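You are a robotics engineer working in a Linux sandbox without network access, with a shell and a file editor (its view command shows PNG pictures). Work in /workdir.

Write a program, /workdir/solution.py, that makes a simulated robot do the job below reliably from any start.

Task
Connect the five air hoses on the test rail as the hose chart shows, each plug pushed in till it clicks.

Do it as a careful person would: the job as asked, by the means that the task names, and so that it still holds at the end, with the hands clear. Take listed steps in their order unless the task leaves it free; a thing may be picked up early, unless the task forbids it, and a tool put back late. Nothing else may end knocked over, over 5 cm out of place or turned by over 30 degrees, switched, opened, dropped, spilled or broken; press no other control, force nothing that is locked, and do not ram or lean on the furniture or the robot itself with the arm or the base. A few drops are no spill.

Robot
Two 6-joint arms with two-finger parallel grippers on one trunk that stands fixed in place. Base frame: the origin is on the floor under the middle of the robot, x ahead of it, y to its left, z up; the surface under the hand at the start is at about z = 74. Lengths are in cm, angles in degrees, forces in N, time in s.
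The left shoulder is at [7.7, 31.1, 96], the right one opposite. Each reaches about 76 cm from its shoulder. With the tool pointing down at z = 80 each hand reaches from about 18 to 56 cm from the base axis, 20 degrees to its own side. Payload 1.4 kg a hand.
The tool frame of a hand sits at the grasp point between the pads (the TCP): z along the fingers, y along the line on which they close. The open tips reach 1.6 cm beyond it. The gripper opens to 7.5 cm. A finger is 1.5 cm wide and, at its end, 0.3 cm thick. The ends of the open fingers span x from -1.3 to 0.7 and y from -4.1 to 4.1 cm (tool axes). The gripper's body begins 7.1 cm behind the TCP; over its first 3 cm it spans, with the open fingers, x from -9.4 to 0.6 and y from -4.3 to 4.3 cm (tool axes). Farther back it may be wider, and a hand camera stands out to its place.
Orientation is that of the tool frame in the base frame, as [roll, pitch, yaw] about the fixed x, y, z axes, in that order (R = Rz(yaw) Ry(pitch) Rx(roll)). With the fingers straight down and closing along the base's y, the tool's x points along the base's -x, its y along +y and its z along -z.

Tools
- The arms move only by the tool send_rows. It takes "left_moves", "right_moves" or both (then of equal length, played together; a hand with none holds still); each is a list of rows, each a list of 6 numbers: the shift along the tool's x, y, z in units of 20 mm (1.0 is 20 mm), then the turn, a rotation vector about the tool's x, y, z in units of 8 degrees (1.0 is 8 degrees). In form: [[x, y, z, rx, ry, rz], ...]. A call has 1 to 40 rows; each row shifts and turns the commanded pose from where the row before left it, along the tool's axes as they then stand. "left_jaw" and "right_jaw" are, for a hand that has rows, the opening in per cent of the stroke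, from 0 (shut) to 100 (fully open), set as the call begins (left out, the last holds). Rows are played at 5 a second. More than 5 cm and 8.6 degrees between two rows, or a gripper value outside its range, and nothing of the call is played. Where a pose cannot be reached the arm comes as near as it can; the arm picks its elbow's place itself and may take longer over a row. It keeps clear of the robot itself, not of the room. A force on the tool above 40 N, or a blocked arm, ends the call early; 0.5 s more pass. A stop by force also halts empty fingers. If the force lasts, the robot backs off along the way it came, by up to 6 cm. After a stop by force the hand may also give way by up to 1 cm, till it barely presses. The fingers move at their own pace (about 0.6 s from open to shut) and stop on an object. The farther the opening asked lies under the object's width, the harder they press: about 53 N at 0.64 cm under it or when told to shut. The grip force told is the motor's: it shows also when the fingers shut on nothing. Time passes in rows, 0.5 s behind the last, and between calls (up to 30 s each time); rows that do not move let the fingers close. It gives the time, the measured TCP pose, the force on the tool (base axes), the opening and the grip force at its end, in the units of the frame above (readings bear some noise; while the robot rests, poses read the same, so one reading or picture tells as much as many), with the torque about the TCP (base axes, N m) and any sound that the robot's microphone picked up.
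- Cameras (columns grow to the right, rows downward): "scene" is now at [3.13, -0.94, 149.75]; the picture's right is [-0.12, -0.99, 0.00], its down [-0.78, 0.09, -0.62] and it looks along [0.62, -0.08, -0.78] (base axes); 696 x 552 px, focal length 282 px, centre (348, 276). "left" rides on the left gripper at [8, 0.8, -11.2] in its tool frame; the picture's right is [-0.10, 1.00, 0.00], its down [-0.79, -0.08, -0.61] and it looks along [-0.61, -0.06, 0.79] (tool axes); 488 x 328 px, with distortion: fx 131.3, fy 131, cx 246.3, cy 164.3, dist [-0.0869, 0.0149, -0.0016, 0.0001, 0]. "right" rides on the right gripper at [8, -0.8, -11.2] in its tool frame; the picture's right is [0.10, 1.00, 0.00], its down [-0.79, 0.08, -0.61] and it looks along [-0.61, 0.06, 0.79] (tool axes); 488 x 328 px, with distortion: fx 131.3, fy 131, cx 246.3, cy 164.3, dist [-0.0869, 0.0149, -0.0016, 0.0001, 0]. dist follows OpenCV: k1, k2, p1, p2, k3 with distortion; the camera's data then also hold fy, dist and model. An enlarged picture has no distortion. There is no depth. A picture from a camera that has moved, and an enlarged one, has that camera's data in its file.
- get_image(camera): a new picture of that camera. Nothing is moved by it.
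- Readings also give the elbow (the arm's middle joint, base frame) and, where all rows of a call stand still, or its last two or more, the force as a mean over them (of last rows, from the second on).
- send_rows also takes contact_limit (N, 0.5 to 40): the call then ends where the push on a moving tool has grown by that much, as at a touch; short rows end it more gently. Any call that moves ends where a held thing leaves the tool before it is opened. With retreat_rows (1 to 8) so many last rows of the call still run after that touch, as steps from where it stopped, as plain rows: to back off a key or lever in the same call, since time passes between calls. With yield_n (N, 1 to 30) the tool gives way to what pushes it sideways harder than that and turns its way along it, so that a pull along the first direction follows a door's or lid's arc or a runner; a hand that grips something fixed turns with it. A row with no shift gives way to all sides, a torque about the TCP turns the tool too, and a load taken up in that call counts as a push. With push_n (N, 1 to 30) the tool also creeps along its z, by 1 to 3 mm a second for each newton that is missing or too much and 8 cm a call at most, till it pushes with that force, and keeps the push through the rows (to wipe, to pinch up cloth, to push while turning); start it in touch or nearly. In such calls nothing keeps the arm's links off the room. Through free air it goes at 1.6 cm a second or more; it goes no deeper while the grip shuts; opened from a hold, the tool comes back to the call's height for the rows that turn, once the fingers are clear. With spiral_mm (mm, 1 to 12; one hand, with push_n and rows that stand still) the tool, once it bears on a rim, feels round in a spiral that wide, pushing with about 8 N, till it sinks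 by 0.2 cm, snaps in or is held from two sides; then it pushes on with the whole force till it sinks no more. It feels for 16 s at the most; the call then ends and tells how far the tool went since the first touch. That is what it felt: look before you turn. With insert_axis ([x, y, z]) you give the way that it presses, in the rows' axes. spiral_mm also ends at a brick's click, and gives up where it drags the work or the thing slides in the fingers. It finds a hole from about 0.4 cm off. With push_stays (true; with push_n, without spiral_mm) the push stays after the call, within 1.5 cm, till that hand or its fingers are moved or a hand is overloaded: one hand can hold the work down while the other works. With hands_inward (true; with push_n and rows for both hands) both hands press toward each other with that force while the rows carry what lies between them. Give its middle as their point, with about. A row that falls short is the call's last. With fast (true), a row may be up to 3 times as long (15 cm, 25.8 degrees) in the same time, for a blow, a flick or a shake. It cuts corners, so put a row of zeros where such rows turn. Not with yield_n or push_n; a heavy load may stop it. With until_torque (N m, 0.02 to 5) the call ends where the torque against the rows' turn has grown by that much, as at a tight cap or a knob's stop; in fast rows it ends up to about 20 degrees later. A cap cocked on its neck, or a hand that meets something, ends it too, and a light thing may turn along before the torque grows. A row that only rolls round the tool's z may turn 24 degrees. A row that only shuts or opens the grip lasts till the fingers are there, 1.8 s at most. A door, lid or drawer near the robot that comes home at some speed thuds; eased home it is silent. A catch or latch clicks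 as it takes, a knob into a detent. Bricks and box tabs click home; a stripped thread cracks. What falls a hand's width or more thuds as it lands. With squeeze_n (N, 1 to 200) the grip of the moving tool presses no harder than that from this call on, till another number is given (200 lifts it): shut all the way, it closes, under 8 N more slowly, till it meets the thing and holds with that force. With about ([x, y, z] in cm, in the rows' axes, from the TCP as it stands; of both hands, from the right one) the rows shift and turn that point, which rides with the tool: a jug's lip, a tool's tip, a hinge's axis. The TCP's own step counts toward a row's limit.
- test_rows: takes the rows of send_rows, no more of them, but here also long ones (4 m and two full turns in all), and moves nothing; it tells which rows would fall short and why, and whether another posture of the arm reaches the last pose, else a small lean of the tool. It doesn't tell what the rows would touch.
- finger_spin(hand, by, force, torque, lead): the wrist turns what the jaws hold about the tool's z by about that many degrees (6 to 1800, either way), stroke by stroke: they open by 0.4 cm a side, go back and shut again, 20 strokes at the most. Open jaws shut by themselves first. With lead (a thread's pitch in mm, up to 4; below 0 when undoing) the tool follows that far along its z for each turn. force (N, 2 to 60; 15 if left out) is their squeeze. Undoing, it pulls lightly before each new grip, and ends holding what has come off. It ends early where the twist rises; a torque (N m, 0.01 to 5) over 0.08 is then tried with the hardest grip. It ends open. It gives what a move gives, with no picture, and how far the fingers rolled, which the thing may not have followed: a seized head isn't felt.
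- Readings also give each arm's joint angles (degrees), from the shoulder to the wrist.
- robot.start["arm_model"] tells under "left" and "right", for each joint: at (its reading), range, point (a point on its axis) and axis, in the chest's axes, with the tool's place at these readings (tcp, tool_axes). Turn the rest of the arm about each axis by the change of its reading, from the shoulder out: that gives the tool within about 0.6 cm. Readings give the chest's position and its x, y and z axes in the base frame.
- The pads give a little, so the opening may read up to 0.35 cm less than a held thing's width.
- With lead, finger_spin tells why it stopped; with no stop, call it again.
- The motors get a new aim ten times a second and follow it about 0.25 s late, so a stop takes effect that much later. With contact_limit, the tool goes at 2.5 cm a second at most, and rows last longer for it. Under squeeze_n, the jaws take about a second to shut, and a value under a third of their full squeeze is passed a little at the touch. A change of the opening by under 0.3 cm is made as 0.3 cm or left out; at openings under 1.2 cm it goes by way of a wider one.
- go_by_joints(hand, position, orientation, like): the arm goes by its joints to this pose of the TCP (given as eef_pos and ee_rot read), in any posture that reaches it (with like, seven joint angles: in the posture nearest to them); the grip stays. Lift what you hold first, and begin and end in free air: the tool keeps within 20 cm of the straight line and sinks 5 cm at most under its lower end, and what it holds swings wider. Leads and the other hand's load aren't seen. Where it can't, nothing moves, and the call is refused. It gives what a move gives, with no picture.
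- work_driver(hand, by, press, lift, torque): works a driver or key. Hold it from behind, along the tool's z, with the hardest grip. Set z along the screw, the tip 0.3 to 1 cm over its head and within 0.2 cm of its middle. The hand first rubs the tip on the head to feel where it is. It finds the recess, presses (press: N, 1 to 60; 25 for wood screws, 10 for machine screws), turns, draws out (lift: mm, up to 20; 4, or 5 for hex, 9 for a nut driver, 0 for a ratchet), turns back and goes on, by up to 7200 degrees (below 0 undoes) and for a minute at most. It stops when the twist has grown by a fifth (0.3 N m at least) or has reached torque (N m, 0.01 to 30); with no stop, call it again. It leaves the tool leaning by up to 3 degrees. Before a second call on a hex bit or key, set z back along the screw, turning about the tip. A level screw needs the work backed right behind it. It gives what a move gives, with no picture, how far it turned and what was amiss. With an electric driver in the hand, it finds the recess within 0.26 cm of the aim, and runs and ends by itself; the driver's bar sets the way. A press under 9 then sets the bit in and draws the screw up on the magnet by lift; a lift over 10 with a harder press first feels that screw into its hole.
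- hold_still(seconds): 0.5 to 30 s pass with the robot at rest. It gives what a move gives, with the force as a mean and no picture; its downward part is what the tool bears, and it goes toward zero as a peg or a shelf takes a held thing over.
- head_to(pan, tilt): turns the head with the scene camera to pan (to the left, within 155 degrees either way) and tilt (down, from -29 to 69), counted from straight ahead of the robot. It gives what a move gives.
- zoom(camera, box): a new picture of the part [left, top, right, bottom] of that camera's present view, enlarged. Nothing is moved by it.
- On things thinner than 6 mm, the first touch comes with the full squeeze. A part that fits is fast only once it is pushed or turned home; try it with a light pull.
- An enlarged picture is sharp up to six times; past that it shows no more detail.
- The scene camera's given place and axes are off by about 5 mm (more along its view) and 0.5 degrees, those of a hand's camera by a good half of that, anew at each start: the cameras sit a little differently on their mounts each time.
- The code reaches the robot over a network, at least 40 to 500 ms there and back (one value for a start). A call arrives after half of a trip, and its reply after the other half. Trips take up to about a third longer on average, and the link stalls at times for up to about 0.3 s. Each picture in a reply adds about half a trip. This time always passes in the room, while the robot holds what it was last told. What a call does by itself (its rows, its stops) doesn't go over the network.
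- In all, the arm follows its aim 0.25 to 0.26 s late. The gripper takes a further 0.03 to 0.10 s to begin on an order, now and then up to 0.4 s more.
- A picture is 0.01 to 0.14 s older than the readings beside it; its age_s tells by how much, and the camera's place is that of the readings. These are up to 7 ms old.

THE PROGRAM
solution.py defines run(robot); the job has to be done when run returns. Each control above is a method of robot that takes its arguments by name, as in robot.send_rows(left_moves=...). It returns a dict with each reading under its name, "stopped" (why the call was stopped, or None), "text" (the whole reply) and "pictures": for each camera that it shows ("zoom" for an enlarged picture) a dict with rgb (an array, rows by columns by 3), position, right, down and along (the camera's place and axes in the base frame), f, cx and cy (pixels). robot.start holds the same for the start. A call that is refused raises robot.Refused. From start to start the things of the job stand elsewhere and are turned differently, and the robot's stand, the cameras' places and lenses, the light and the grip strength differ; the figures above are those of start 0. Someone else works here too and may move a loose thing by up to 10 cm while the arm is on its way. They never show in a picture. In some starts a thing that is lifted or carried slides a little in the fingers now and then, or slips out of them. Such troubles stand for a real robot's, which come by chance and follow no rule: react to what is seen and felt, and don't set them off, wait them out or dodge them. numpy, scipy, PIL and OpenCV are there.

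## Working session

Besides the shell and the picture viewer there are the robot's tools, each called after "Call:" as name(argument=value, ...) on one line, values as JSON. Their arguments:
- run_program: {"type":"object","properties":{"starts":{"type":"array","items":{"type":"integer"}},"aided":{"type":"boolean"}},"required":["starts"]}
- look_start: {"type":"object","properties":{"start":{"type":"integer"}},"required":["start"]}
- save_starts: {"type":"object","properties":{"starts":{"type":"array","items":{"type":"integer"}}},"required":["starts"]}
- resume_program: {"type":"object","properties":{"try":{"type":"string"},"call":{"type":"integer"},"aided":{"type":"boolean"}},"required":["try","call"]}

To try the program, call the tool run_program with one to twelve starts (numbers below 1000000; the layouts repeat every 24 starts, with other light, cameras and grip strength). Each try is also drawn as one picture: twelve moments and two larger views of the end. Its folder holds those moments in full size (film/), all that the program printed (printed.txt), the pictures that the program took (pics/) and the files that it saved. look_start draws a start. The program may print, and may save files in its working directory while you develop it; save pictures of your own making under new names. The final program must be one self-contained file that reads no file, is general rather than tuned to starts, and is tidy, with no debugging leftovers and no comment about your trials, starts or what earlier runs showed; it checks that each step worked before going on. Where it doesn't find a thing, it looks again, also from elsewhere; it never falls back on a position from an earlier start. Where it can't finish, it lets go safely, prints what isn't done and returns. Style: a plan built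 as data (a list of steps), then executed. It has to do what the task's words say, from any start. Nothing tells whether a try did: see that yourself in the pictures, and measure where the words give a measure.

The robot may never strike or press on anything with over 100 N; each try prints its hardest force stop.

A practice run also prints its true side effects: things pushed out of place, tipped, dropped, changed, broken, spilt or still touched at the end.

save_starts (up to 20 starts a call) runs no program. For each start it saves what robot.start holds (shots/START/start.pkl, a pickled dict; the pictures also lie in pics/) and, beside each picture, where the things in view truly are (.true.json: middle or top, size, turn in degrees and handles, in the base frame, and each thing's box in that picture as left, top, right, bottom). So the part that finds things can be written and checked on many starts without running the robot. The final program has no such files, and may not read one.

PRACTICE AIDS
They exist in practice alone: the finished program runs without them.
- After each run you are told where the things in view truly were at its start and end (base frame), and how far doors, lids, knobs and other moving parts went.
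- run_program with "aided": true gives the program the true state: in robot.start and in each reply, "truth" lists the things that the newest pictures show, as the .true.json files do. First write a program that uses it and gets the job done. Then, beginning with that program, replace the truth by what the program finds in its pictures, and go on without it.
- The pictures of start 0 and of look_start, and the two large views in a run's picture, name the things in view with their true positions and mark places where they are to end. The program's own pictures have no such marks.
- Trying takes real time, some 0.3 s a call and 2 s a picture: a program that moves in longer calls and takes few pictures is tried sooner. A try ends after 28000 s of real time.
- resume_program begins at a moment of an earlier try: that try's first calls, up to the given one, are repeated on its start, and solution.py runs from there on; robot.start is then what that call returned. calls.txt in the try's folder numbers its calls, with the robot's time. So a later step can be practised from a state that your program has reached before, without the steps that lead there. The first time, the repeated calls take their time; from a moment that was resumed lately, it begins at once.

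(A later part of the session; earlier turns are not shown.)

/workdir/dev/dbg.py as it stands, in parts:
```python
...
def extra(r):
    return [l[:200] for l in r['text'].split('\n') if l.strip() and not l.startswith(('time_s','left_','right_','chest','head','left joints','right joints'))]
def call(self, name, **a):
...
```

Call:
run_program(starts=[3,24,29,25], aided=true)

```text
start 3: the program ran to its end; ended at 839 s after 343 calls; force stops 2, the hardest at 40 N; side effects: none; picture: runs/030_start3/film.png
truly, at the start (base frame, cm): red air hose middle [43.9, -29.7, 74.5]; red plug middle [37.7, -22.7, 74.8], turned 17.0 degrees; red plug middle [45.0, -20.4, 74.8], turned 17.0 degrees; yellow air hose middle [75.6, 38.0, 74.5]; yellow plug middle [77.2, 28.7, 74.8], turned 166.0 degrees; yellow plug middle [69.8, 30.5, 74.8], turned 166.0 degrees; green air hose middle [52.4, 38.9, 74.5]; green plug middle [52.3, 29.5, 74.8], turned 155.0 degrees; green plug middle [45.3, 32.7, 74.8], turned 156.0 degrees; white air hose middle [55.8, -37.7, 74.5]; white plug middle [49.6, -30.6, 74.8], turned 17.0 degrees; white plug middle [56.8, -28.4, 74.8], turned 17.0 degrees; blue air hose middle [34.0, 0.9, 74.5]; blue plug middle [43.4, 1.2, 74.8], turned -112.0 degrees; blue plug middle [40.6, -5.8, 74.8], turned -112.0 degrees
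truly, at the end (base frame, cm): red air hose middle [39.6, 16.2, 77.6]; red plug middle [48.0, 21.3, 78.5], turned -90.0 degrees; red plug middle [48.1, 11.3, 78.5], turned -89.0 degrees; yellow air hose middle [75.6, 38.0, 74.5]; yellow plug middle [77.2, 28.7, 74.8], turned 166.0 degrees; yellow plug middle [69.8, 30.5, 74.8], turned 166.0 degrees; green air hose middle [40.0, -4.3, 78.1]; green plug middle [48.1, 2.9, 78.5], turned -89.0 degrees; green plug middle [48.1, -11.3, 78.5], turned -91.0 degrees; white air hose middle [42.1, -14.0, 77.9]; white plug middle [48.1, -15.5, 78.4], turned 91.0 degrees; white plug middle [43.3, -21.8, 76.2], turned -28.0 degrees; blue air hose middle [40.4, -13.4, 77.3]; blue plug middle [48.1, -5.6, 78.5], turned -89.0 degrees; blue plug middle [48.1, -21.3, 78.5], turned -92.0 degrees
[41.73  1.35 74.61] 45 90'] 23 spots
c302 TAKE green right plug at [40.7   0.33 75.36] hd 45 tilt 40 open 3.6 | ['[41.4, 2.1, 74.8] 46 90', '[48.1, -11.3, 78.5] 0 89']
   ! ['stops so far: 2, the hardest at 40 N']
   ! ['stops so far: 2, the hardest at 40 N']
 [113] lying green q0.90 d[ 0.16 -0.28 -0.14] [42.03  1.28 74.51] 46 93 | [41.4, 2.1, 74.8] 46 90
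   ! ['stops so far: 2, the hardest at 40 N']
 [114] lying green q0.79 d[-0.03  0.19  0.08] [41.87  1.39 74.58] 46 92 | [41.4, 2.1, 74.8] 46 90
   ! ['stops so far: 2, the hardest at 40 N']
   ! ['stops so far: 2, the hardest at 40 N']
   ! ['stops so far: 2, the hardest at 40 N']
 [115] held q0.81 sc0.56 r9/9 d[0.04 0.02 0.04] s0.66 a1.03 t39 [41.49  1.2  78.38] 46 91 | [41.0, 1.9, 78.5] 46 88
   ! ['stops so far: 2, the hardest at 40 N']
   ! ['stops so far: 2, the hardest at 40 N']
 [116] held q0.77 sc0.63 r9/9 d[-0.22 -0.07  0.09] s0.87 a0.92 t39 [45.04  1.47 79.5 ] 1 89 | [44.9, 2.1, 79.5] 1 88
 [117] rail True [ 0.09 -0.26 -0.34] [-0.61  0.06 -0.07]
 c315 tip [0.78 2.02 0.92] hd 0.2 p -0.8 | [44.9, 2.1, 79.5] 1 88
   ! ['stops so far: 2, the hardest at 40 N']
 c318 tip [0.07 0.51 0.01] hd 0.0 p -1.2 | [46.4, 2.8, 78.6] 0 89
   ! ['stops so far: 2, the hardest at 40 N']
   ! ['stops so far: 2, the hardest at 40 N']
 c322 tip [-0.03 -0.39  0.02] hd -0.1 p 0.7 | [47.3, 2.9, 78.5] 0 90
   ! ['heard: snap', 'stops so far: 2, the hardest at 40 N']
   ! ['stops so far: 2, the hardest at 40 N']
   ! ['stops so far: 2, the hardest at 40 N']
   ! ['stops so far: 2, the hardest at 40 N']
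   ! ['stops so far: 2, the hardest at 40 N']
   ! ['stops so far: 2, the hardest at 40 N']
c330 [123] FOUND yellow ['[77.16 27.8  74.61] -105 90', '[70.01 29.78 74.61] -98 90'] 19 spots
plug_first ['yellow', 'DOWN', 15.0]: there is no way to take the hose
   ! ['stops so far: 2, the hardest at 40 N']
   ! ['stops so far: 2, the hardest at 40 N']
c334 [125] FOUND yellow ['[77.16 27.93 74.61] -105 90', '[69.78 29.8  74.61] -105 90'] 19 spots
plug_first ['yellow', 'DOWN', 15.0]: there is no way to take the hose
   ! ['stops so far: 2, the hardest at 40 N']
   ! ['stops so far: 2, the hardest at 40 N']
plug_second ['yellow', 'B']: its other end is not plugged in
   ! ['stops so far: 2, the hardest at 40 N']
   ! ['stops so far: 2, the hardest at 40 N']
plug_second ['yellow', 'B']: its other end is not plugged in
   ! ['stops so far: 2, the hardest at 40 N']
   ! ['stops so far: 2, the hardest at 40 N']
RESULT ++++++++-++-- 837.9

start 24: the program ran to its end; ended at 1126 s after 470 calls; force stops 2, the hardest at 40 N; side effects: none; picture: runs/030_start24/film.png
truly, at the start (base frame, cm): red air hose middle [43.7, -42.5, 74.5]; red plug middle [41.1, -33.5, 74.8], turned -8.0 degrees; red plug middle [48.7, -34.5, 74.8], turned -8.0 degrees; yellow air hose middle [65.2, 35.3, 74.5]; yellow plug middle [68.6, 26.6, 74.8], turned 178.0 degrees; yellow plug middle [61.0, 26.9, 74.8], turned 178.0 degrees; green air hose middle [47.0, 39.6, 74.5]; green plug middle [47.7, 30.2, 74.8], turned 161.0 degrees; green plug middle [40.5, 32.7, 74.8], turned 161.0 degrees; white air hose middle [59.7, -42.1, 74.5]; white plug middle [58.7, -32.7, 74.8], turned -17.0 degrees; white plug middle [65.9, -35.0, 74.8], turned -17.0 degrees; blue air hose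 middle [38.2, 11.0, 74.5]; blue plug middle [46.8, 14.7, 74.8], turned -91.0 degrees; blue plug middle [46.7, 7.1, 74.8], turned -91.0 degrees
truly, at the end (base frame, cm): red air hose middle [37.2, 18.3, 76.0]; red plug middle [48.1, 21.3, 78.5], turned -90.0 degrees; red plug middle [40.4, 8.1, 74.8], turned -137.0 degrees; yellow air hose middle [65.3, 34.1, 74.5]; yellow plug middle [68.7, 25.1, 74.8], turned 177.0 degrees; yellow plug middle [60.7, 26.0, 74.8], turned 175.0 degrees; green air hose middle [36.6, 50.3, 74.9]; green plug middle [39.5, 58.1, 74.9], turned 174.0 degrees; green plug middle [42.8, 55.1, 75.1], turned 113.0 degrees; white air hose middle [46.7, -38.1, 75.1]; white plug middle [51.3, -46.1, 74.9], turned -173.0 degrees; white plug middle [49.0, -42.8, 74.8], turned -98.0 degrees; blue air hose middle [40.3, -13.4, 77.7]; blue plug middle [48.1, -5.5, 78.5], turned -90.0 degrees; blue plug middle [48.1, -21.3, 78.5], turned -91.0 degrees
o far: 2, the hardest at 40 N']
   ! ['stops so far: 2, the hardest at 40 N']
plug_first ['green', 'IN', 19.0]: the fingers did not close on it
   ! ['stops so far: 2, the hardest at 40 N']
   ! ['stops so far: 2, the hardest at 40 N']
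   ! ['stops so far: 2, the hardest at 40 N']
   ! ['stops so far: 2, the hardest at 40 N']
plug_second ['green', 'C']: its other end is not plugged in
   ! ['stops so far: 2, the hardest at 40 N']
   ! ['stops so far: 2, the hardest at 40 N']
plug_second ['green', 'C']: its other end is not plugged in
   ! ['stops so far: 2, the hardest at 40 N']
   ! ['stops so far: 2, the hardest at 40 N']
c443 [178] FOUND yellow ['[67.   26.53 74.48] -90 90', '[60.   26.9  74.48] -90 90'] 20 spots
c443 TRANSFER to [37.5  37.5  75.18] hd 83 cost 1.8+1.0
c443 TAKE yellow left hose at [62.18 39.92 75.18] hd 11 tilt 40 open 3.6 | ['[68.6, 26.6, 74.8] -92 90', '[61.1, 27.0, 74.8] -93 90']
   ! ['stops so far: 2, the hardest at 40 N']
   ! ['stops so far: 2, the hardest at 40 N']
   ! ['stops so far: 2, the hardest at 40 N']
   ! ['stops so far: 2, the hardest at 40 N']
   ! ['stops so far: 2, the hardest at 40 N']
plug_first ['yellow', 'DOWN', 15.0]: the fingers did not close on it
   ! ['stops so far: 2, the hardest at 40 N']
   ! ['stops so far: 2, the hardest at 40 N']
   ! ['stops so far: 2, the hardest at 40 N']
   ! ['stops so far: 2, the hardest at 40 N']
c454 [180] FOUND yellow ['[67.   26.4  74.48] -90 90', '[59.86 26.91 74.48] -83 90'] 19 spots
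c454 TRANSFER to [37.5  37.5  75.18] hd 83 cost 1.8+1.0
c454 TAKE yellow left hose at [62.18 39.92 75.18] hd 11 tilt 40 open 3.6 | ['[68.6, 26.6, 74.8] -92 90', '[61.1, 27.0, 74.8] -93 90']
   ! ['stops so far: 2, the hardest at 40 N']
   ! ['stops so far: 2, the hardest at 40 N']
   ! ['stops so far: 2, the hardest at 40 N']
   ! ['stops so far: 2, the hardest at 40 N']
   ! ['stops so far: 2, the hardest at 40 N']
plug_first ['yellow', 'DOWN', 15.0]: the fingers did not close on it
   ! ['stops so far: 2, the hardest at 40 N']
   ! ['stops so far: 2, the hardest at 40 N']
   ! ['stops so far: 2, the hardest at 40 N']
   ! ['stops so far: 2, the hardest at 40 N']
plug_second ['yellow', 'B']: its other end is not plugged in
   ! ['stops so far: 2, the hardest at 40 N']
   ! ['stops so far: 2, the hardest at 40 N']
plug_second ['yellow', 'B']: its other end is not plugged in
   ! ['stops so far: 2, the hardest at 40 N']
   ! ['stops so far: 2, the hardest at 40 N']
RESULT ++++++------- 1125.2

start 29: the program ran to its end; ended at 1474 s after 577 calls; force stops 0; side effects: none; picture: runs/030_start29/film.png
truly, at the start (base frame, cm): red air hose middle [46.1, -26.7, 74.8]; red plug middle [38.6, -21.3, 74.8], turned 33.0 degrees; red plug middle [45.0, -17.2, 74.8], turned 33.0 degrees; yellow air hose middle [60.5, 35.6, 74.5]; yellow plug middle [68.2, 30.2, 74.8], turned -149.0 degrees; yellow plug middle [61.8, 26.3, 74.8], turned -149.0 degrees; green air hose middle [56.4, 42.6, 74.7]; green plug middle [54.1, 33.7, 74.9], turned 142.0 degrees; green plug middle [48.5, 37.6, 74.8], turned 146.0 degrees; white air hose middle [62.2, -40.5, 74.5]; white plug middle [60.0, -31.3, 74.8], turned -10.0 degrees; white plug middle [67.4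, -32.6, 74.8], turned -10.0 degrees; blue air hose middle [32.5, 9.6, 74.5]; blue plug middle [41.8, 8.1, 74.8], turned -124.0 degrees; blue plug middle [37.6, 1.7, 74.8], turned -124.0 degrees
truly, at the end (base frame, cm): red air hose middle [39.7, 16.6, 77.8]; red plug middle [48.2, 21.3, 78.5], turned -90.0 degrees; red plug middle [48.1, 11.3, 78.5], turned -90.0 degrees; yellow air hose middle [37.3, 13.5, 77.0]; yellow plug middle [48.1, 17.1, 78.5], turned -90.0 degrees; yellow plug middle [40.6, 3.1, 74.9], turned -140.0 degrees; green air hose middle [35.0, 0.7, 75.1]; green plug middle [33.1, 11.2, 75.0], turned -22.0 degrees; green plug middle [43.8, 5.0, 74.9], turned -24.0 degrees; white air hose middle [36.3, -12.6, 76.3]; white plug middle [48.1, -15.5, 78.5], turned 91.0 degrees; white plug middle [37.5, -7.9, 76.0], turned 46.0 degrees; blue air hose middle [40.3, -13.4, 77.0]; blue plug middle [48.0, -5.6, 78.5], turned -88.0 degrees; blue plug middle [48.0, -21.2, 78.5], turned -92.0 degrees
p [-0.09  0.33  0.03] hd 2.9 p -0.6 | [47.0, 17.1, 78.5] 2 90
 [189] held q0.80 sc0.75 r30/30 d[ 0.21 -0.12 -0.03] s0.66 a0.65 t40 [46.86 17.34 78.69] -0 91 | [47.6, 17.1, 78.5] -1 91
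 c506 tip [-0.03 -0.53  0.06] hd -0.6 p 0.8 | [47.6, 17.1, 78.5] -1 91
   ! ['heard: snap']
c514 [192] FOUND yellow ['[40.02  3.33 75.05] -53 90'] 21 spots
c514 TAKE yellow left plug at [39.13  4.48 75.8 ] hd -52 tilt 40 open 3.6 | ['[48.1, 17.1, 78.5] 0 91', '[40.7, 3.2, 75.0] -45 81']
 [193] lying yellow q0.94 d[-0.01 -0.36  0.18] [39.82  3.21 75.13] -43 83 | [40.7, 3.2, 75.0] -45 81
 [194] lying yellow q0.81 d[-0.14  0.03  0.13] [39.74  3.31 75.28] -44 83 | [40.7, 3.2, 75.0] -45 81
 [195] held q0.83 sc0.53 r51/42 d[ 0.31 -0.56 -0.95] s0.66 a0.98 t55 [38.99  3.47 79.11] -47 74 | [39.8, 3.5, 79.1] -48 81
 [196] held q0.76 sc0.46 r51/33 d[-0.16  0.16 -0.05] s0.82 a1.02 t56 [44.68  7.29 80.2 ] 3 90 | [45.3, 7.1, 80.1] 5 97
 c527 tip [-0.14  1.48  1.41] hd 2.8 p 0.2 | [45.3, 7.1, 80.1] 6 97
plug_second ['yellow', 'B']: the plug has slid in the fingers
c534 [199] FOUND yellow ['[39.64  3.33 75.05] -53 90'] 20 spots
c534 TAKE yellow left plug at [38.76  4.48 75.8 ] hd -52 tilt 40 open 3.6 | ['[48.1, 17.1, 78.5] 0 90', '[40.4, 3.0, 75.0] -51 81']
 [200] lying yellow q0.92 d[ 0.33 -0.29  0.03] [39.64  2.92 74.97] -50 83 | [40.4, 3.0, 75.0] -51 81
 [201] lying yellow q0.79 d[-0.12  0.18  0.07] [39.71  3.12 75.06] -50 83 | [40.4, 3.0, 75.0] -51 81
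 [202] held q0.86 sc0.58 r51/39 d[ 0.   -0.58 -0.74] s0.86 a0.54 t53 [39.    3.23 79.44] -53 76 | [39.6, 3.2, 79.5] -53 80
 [203] held q0.76 sc0.54 r51/30 d[-0.09 -0.    0.04] s0.94 a0.50 t53 [44.57  7.27 80.11] 0 90 | [45.0, 7.3, 80.1] 5 93
 c547 tip [-0.05  1.74  1.44] hd -0.1 p -0.2 | [45.0, 7.3, 80.1] 5 93
 c550 tip [ 0.03  0.78 -0.04] hd -0.7 p 0.3 | [46.0, 7.2, 78.6] 5 94
 c554 tip [ 0.09 -0.07 -0.12] hd -0.7 p -0.5 | [46.9, 7.2, 78.5] 5 93
 [209] held q0.78 sc0.58 r54/0 d[-0.11 -0.18 -0.01] s1.06 a0.56 t53 [44.71  7.06 80.19] -0 90 | [45.3, 7.1, 80.2] 6 94
 c558 tip [0.22 1.61 1.55] hd -0.6 p 0.1 | [45.3, 7.1, 80.2] 6 94
 c561 tip [ 0.01  0.72 -0.27] hd -0.3 p -0.2 | [46.1, 7.3, 78.4] 7 93
 c565 tip [-0.05 -0.03 -0.33] hd -0.7 p -0.5 | [46.8, 7.4, 78.3] 7 93
 [215] held q0.73 sc0.61 r54/54 d[ 0.07 -0.06 -0.06] s0.90 a0.57 t53 [44.72  7.24 80.03] -1 90 | [45.2, 7.4, 80.0] 8 94
 c569 tip [-0.03  1.54  1.36] hd -0.8 p -0.3 | [45.2, 7.4, 80.0] 8 94
plug_second ['yellow', 'B']: the plug has slid in the fingers
RESULT ++++++++---+- 1473.2

start 25: the program ran to its end; ended at 1031 s after 409 calls; force stops 1, the hardest at 40 N; side effects: none; picture: runs/030_start25/film.png
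truly, at the start (base frame, cm): red air hose middle [68.0, -25.5, 74.5]; red plug middle [66.7, -16.2, 74.8], turned 32.0 degrees; yellow air hose middle [63.6, 34.6, 74.5]; yellow plug middle [67.9, 26.2, 74.8], turned -177.0 degrees; green air hose middle [47.7, 37.9, 74.5]; green plug middle [55.1, 31.9, 74.8], turned -152.0 degrees; green plug middle [48.3, 28.4, 74.8], turned -152.0 degrees; white air hose middle [70.9, -36.8, 74.5]; white plug middle [69.3, -27.5, 74.9], turned -14.0 degrees; white plug middle [76.7, -29.4, 74.8], turned -14.0 degrees; blue air hose middle [32.8, -1.2, 74.5]; blue plug middle [40.7, 3.9, 74.8], turned -82.0 degrees; blue plug middle [41.8, -3.6, 74.8], turned -82.0 degrees
truly, at the end (base frame, cm): red air hose middle [40.0, 16.3, 76.7]; red plug middle [48.2, 21.3, 78.5], turned -90.0 degrees; red plug middle [48.1, 11.2, 78.5], turned -89.0 degrees; yellow air hose middle [39.7, 12.1, 77.8]; yellow plug middle [48.2, 17.1, 78.5], turned -90.0 degrees; yellow plug middle [48.2, 7.1, 78.5], turned -90.0 degrees; green air hose middle [40.0, -4.3, 77.8]; green plug middle [48.1, 2.9, 78.5], turned -89.0 degrees; green plug middle [48.1, -11.3, 78.5], turned -91.0 degrees; white air hose middle [39.4, -40.9, 75.1]; white plug middle [44.6, -46.6, 75.0], turned 59.0 degrees; white plug middle [41.8, -49.0, 74.9], turned -2.0 degrees; blue air hose middle [40.3, -13.5, 77.7]; blue plug middle [48.1, -5.6, 78.5], turned -88.0 degrees; blue plug middle [48.1, -21.3, 78.5], turned -91.0 degrees
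the hardest at 40 N']
   ! ['stops so far: 1, the hardest at 40 N']
 [131] held q0.83 sc0.66 r24/24 d[ 0.15  0.04 -0.02] s0.68 a0.61 t40 [46.32 17.41 79.48] 1 90 | [45.6, 17.3, 80.1] 1 89
 c365 tip [-0.28  1.33  1.56] hd 0.6 p -0.2 | [45.5, 17.3, 80.1] 1 89
   ! ['stops so far: 1, the hardest at 40 N']
 c368 tip [-0.05  0.82  0.11] hd -0.1 p -0.2 | [46.0, 17.1, 78.6] 0 90
   ! ['stops so far: 1, the hardest at 40 N']
   ! ['stops so far: 1, the hardest at 40 N']
 c372 tip [ 0.03 -0.39  0.01] hd -0.4 p 0.2 | [47.3, 17.1, 78.5] 0 89
   ! ['heard: snap', 'stops so far: 1, the hardest at 40 N']
   ! ['stops so far: 1, the hardest at 40 N']
   ! ['stops so far: 1, the hardest at 40 N']
   ! ['stops so far: 1, the hardest at 40 N']
   ! ['stops so far: 1, the hardest at 40 N']
   ! ['stops so far: 1, the hardest at 40 N']
c380 [138] FOUND yellow ['[42.6   4.02 74.31] -45 90'] 22 spots
c380 TAKE yellow left plug at [41.58  5.05 75.06] hd -45 tilt 40 open 3.6 | ['[48.2, 17.1, 78.5] 0 90', '[41.7, 4.0, 74.8] -44 90']
   ! ['stops so far: 1, the hardest at 40 N']
   ! ['stops so far: 1, the hardest at 40 N']
 [139] lying yellow q0.94 d[-0.02 -0.16 -0.24] [42.5   3.95 74.1 ] -43 92 | [41.7, 4.0, 74.8] -44 90
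   ! ['stops so far: 1, the hardest at 40 N']
 [140] lying yellow q0.86 d[-0.05 -0.17  0.09] [42.34  3.86 74.17] -43 91 | [41.7, 4.0, 74.8] -44 90
   ! ['stops so far: 1, the hardest at 40 N']
   ! ['stops so far: 1, the hardest at 40 N']
   ! ['stops so far: 1, the hardest at 40 N']
 [141] held q0.80 sc0.47 r51/51 d[ 0.2   0.08 -0.05] s0.33 a0.81 t39 [41.99  4.03 78.1 ] -43 89 | [41.3, 4.3, 78.6] -44 88
   ! ['stops so far: 1, the hardest at 40 N']
   ! ['stops so far: 1, the hardest at 40 N']
 [142] held q0.80 sc0.52 r51/51 d[-0.08  0.08  0.04] s0.41 a0.75 t40 [46.05  7.47 79.14] 1 89 | [45.2, 7.4, 79.7] 0 89
 c393 tip [-0.34  1.69  1.1 ] hd 0.3 p -0.5 | [45.2, 7.4, 79.7] 0 89
   ! ['stops so far: 1, the hardest at 40 N']
 c396 tip [-0.06  0.73 -0.08] hd 0.4 p 0.0 | [46.1, 7.1, 78.5] 0 89
   ! ['stops so far: 1, the hardest at 40 N']
   ! ['stops so far: 1, the hardest at 40 N']
 c400 tip [-0.01 -0.58  0.04] hd -0.2 p 0.7 | [47.5, 7.1, 78.5] -1 90
   ! ['heard: snap', 'stops so far: 1, the hardest at 40 N']
   ! ['stops so far: 1, the hardest at 40 N']
   ! ['stops so far: 1, the hardest at 40 N']
   ! ['stops so far: 1, the hardest at 40 N']
   ! ['stops so far: 1, the hardest at 40 N']
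   ! ['stops so far: 1, the hardest at 40 N']
RESULT +++++++--++++ 1029.7
```

```bash
cd /workdir; sed -i "s/'chest','head',/'chest','head','stops so far',/" dev/dbg.py; cat > dev/rd.sh <<'E'
# rd.sh RUN_START [pattern]  : brief log
grep -v "^   ! \['stops so far[^']*'\]$" /workdir/runs/$1/printed.txt | sed "s/, 'stops so far[^']*'//; s/'stops so far[^']*', //; s/  */ /g" | cut -c1-${W:-175}
E
bash dev/rd.sh 030_start3 | grep -v " tip \| rail True\|] held" 
```

```text
RAIL [49.19 20.41 78.21] 0.3
c20 [7] FOUND blue ['[40.79 -6.7 74.61] -22 90', '[43.91 0.17 74.61] -22 90'] 21 spots
c20 TAKE blue right plug at [39.45 -6.15 75.36] hd -22 tilt 40 open 3.6 | ['[43.4, 1.2, 74.8] -22 90', '[40.6, -5.8, 74.8] -22 90']
 [8] lying blue q0.92 d[ 0.11 0.26 -0.11] [40.98 -6.5 74.54] -22 92 | [40.6, -5.8, 74.8] -22 90
 [9] lying blue q0.88 d[-0.27 0.05 0.19] [40.75 -6.35 74.7 ] -22 91 | [40.6, -5.8, 74.8] -22 90
 ! ['heard: snap']
c50 [18] FOUND blue ['[41.73 -9.27 74.61] 45 90'] 20 spots
c50 TAKE blue right plug at [ 40.7 -10.3 75.36] hd 45 tilt 40 open 3.6 | ['[41.3, -8.5, 74.8] 45 90', '[48.1, -21.3, 78.5] 0 89']
 [19] lying blue q0.88 d[ 0.13 -0.2 -0.25] [41.96 -9.32 74.41] 45 93 | [41.3, -8.5, 74.8] 45 90
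 [20] lying blue q0.83 d[-0.13 0.06 0.1 ] [41.83 -9.38 74.49] 45 92 | [41.3, -8.5, 74.8] 45 90
 ! ['heard: snap']
c81 [31] FOUND red ['[ 38.28 -23.93 74.61] 105 90', '[ 45.66 -21.18 74.61] 105 90'] 24 spots
c81 TRANSFER to [39. 9. 75.4] hd 110 cost 2.2+1.4
c81 TAKE red right hose at [ 40.78 -32.52 75.4 ] hd -70 tilt 30 open 3.6 | ['[37.7, -22.7, 74.8] 107 90', '[45.0, -20.4, 74.8] 107 90']
 ! ['stopped in row 5 (right hand): the force on the tool passed its limit at 40 N (the readings are from after the stop); the commanded pose is now the measured one']
plug_first ['red', 'UP', 11.0]: the right arm stopped: stopped in row 5 (right hand): the force on the tool passed its limit at 40 N (the readings are from after the stop); th
c91 [33] FOUND red ['[ 38.28 -24.18 74.61] 105 90', '[ 45.53 -21.18 74.61] 105 90'] 24 spots
c91 TRANSFER to [37.5 6. 75.44] hd 102 cost 2.0+2.1
c91 TAKE red right hose at [ 40.81 -33.31 75.44] hd -66 tilt 15 open 3.6 | ['[37.7, -22.7, 74.8] 107 90', '[45.0, -20.4, 74.8] 107 90']
 opening 0.48 z -0.5 [-0.4, 0.0, 6.0]
c104 [35] FOUND red ['[32.97 -3.7 74.61] -75 90', '[38.24 -3.47 74.61] -83 90'] 22 spots
c104 TAKE red left plug at [38.05 -2.03 75.36] hd -83 tilt 40 open 3.6 | ['[37.8, -2.9, 74.8] -88 90', '[32.7, -2.8, 74.8] -74 90']
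 [36] lying red q0.91 d[ 0.43 -0.13 -0.3 ] [38.08 -3.92 74.35] -88 93 | [37.8, -2.9, 74.8] -88 90
 [37] lying red q0.83 d[-0.19 0.07 0.24] [38.14 -3.72 74.57] -88 92 | [37.8, -2.9, 74.8] -88 90
 ! ['heard: snap']
c134 [46] FOUND red ['[40.02 7.08 74.61] -53 90'] 22 spots
c134 TAKE red left plug at [39.13 8.23 75.36] hd -52 tilt 40 open 3.6 | ['[48.0, 21.3, 78.5] 0 91', '[39.8, 7.9, 74.8] -50 90']
 [47] lying red q0.92 d[ 0.26 -0.17 -0.43] [40.07 6.79 74.21] -50 92 | [39.8, 7.9, 74.8] -50 90
 [48] lying red q0.79 d[-0.24 0.09 0.26] [39.98 7.04 74.44] -50 90 | [39.8, 7.9, 74.8] -50 90
 ! ['stopped in row 1 (left hand): the force on the tool passed its limit at 40 N (the readings are from after the stop); the commanded pose is now the measured one']
plug_second ['red', 'A']: the left arm stopped: stopped in row 1 (left hand): the force on the tool passed its limit at 40 N (the readings are from after the stop); the comman
c147 [50] FOUND red ['[39.89 6.7 74.61] -53 90'] 21 spots
c147 TAKE red left plug at [39.01 7.85 75.36] hd -52 tilt 40 open 3.6 | ['[48.0, 21.3, 78.5] 0 91', '[39.7, 7.7, 74.8] -51 90']
 [51] lying red q0.94 d[ 0.02 0.04 -0.38] [39.96 6.73 74.26] -51 91 | [39.7, 7.7, 74.8] -51 90
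 [52] lying red q0.81 d[-0.21 0.09 0.23] [39.89 6.95 74.46] -50 90 | [39.7, 7.7, 74.8] -51 90
 ! ['heard: snap']
c181 [65] FOUND white ['[ 57.42 -29.96 74.61] 112 90', '[ 50.17 -32.21 74.61] 112 90'] 19 spots
c181 TRANSFER to [ 39. -36. 75.31] hd -81 cost 1.8+0.8
c181 TAKE white right hose at [ 57.07 -44.36 75.31] hd 27 tilt 40 open 3.6 | ['[49.6, -30.6, 74.8] 107 90', '[56.8, -28.4, 74.8] 107 90']
 opening 0.39 z -0.3 [-1.2, -0.1, 3.2]
c194 [67] FOUND white ['[ 35.99 -47.09 74.61] -83 90', '[ 33.16 -45.61 74.61] -173 90'] 21 spots
c194 TAKE white right plug at [ 35.8 -45.66 75.36] hd -83 tilt 40 open 3.6 | ['[35.3, -45.5, 75.0] 102 97', '[32.1, -44.6, 75.0] 16 73']
 [68] lying white q0.75 d[-1.37 -0.45 0.06] [ 35.4 -45.78 74.74] -80 94 | [35.3, -45.5, 75.0] 102 97
 [69] lying white q0.57 d[ 0.22 -0.06 -0.26] [ 35.34 -46.03 74.56] -83 99 | [35.3, -45.5, 75.0] 100 96
 [86] rail False [0. 0. 0.] [0. 0. 0.]
 ! ['heard: snap']
c251 [95] FOUND white ['[ 47.51 -19.72 74.61] -98 90'] 20 spots
plug_second ['white', 'D']: there is no way to take the free plug
c255 [97] FOUND white ['[ 47.26 -19.59 74.61] -98 90'] 18 spots
plug_second ['white', 'D']: there is no way to take the free plug
c259 [99] FOUND green ['[45.67 32.09 74.61] -112 90', '[52.67 28.96 74.61] -112 90'] 19 spots
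c259 TRANSFER to [37.5 -6. 75.4] hd -124 cost 1.7+1.8
c259 TAKE green left hose at [49.46 40.42 75.4 ] hd 44 tilt 30 open 3.6 | ['[52.3, 29.5, 74.8] -115 90', '[45.3, 32.7, 74.8] -114 90']
 opening 0.46 z 0.1 [-3.2, -0.3, 7.5]
c272 [101] FOUND green ['[37.64 3.8 74.61] 53 90', '[41.83 2.04 74.61] 68 90'] 23 spots
c272 TAKE green right plug at [41.27 0.7 75.36] hd 68 tilt 40 open 3.6 | ['[37.6, 5.0, 74.8] 53 90', '[41.5, 3.1, 74.8] 70 90']
 [102] lying green q0.92 d[ 0.27 -0.42 0.02] [42.26 2.14 74.68] 71 94 | [41.5, 3.1, 74.8] 70 90
 [103] lying green q0.84 d[0.06 0.21 0.09] [42.08 2.26 74.77] 71 93 | [41.5, 3.1, 74.8] 70 90
 ! ['heard: snap']
c302 [112] FOUND green ['[41.73 1.35 74.61] 45 90'] 23 spots
c302 TAKE green right plug at [40.7 0.33 75.36] hd 45 tilt 40 open 3.6 | ['[41.4, 2.1, 74.8] 46 90', '[48.1, -11.3, 78.5] 0 89']
 [113] lying green q0.90 d[ 0.16 -0.28 -0.14] [42.03 1.28 74.51] 46 93 | [41.4, 2.1, 74.8] 46 90
 [114] lying green q0.79 d[-0.03 0.19 0.08] [41.87 1.39 74.58] 46 92 | [41.4, 2.1, 74.8] 46 90
 ! ['heard: snap']
c330 [123] FOUND yellow ['[77.16 27.8 74.61] -105 90', '[70.01 29.78 74.61] -98 90'] 19 spots
plug_first ['yellow', 'DOWN', 15.0]: there is no way to take the hose
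c334 [125] FOUND yellow ['[77.16 27.93 74.61] -105 90', '[69.78 29.8 74.61] -105 90'] 19 spots
plug_first ['yellow', 'DOWN', 15.0]: there is no way to take the hose
plug_second ['yellow', 'B']: its other end is not plugged in
plug_second ['yellow', 'B']: its other end is not plugged in
RESULT ++++++++-++-- 837.9
```

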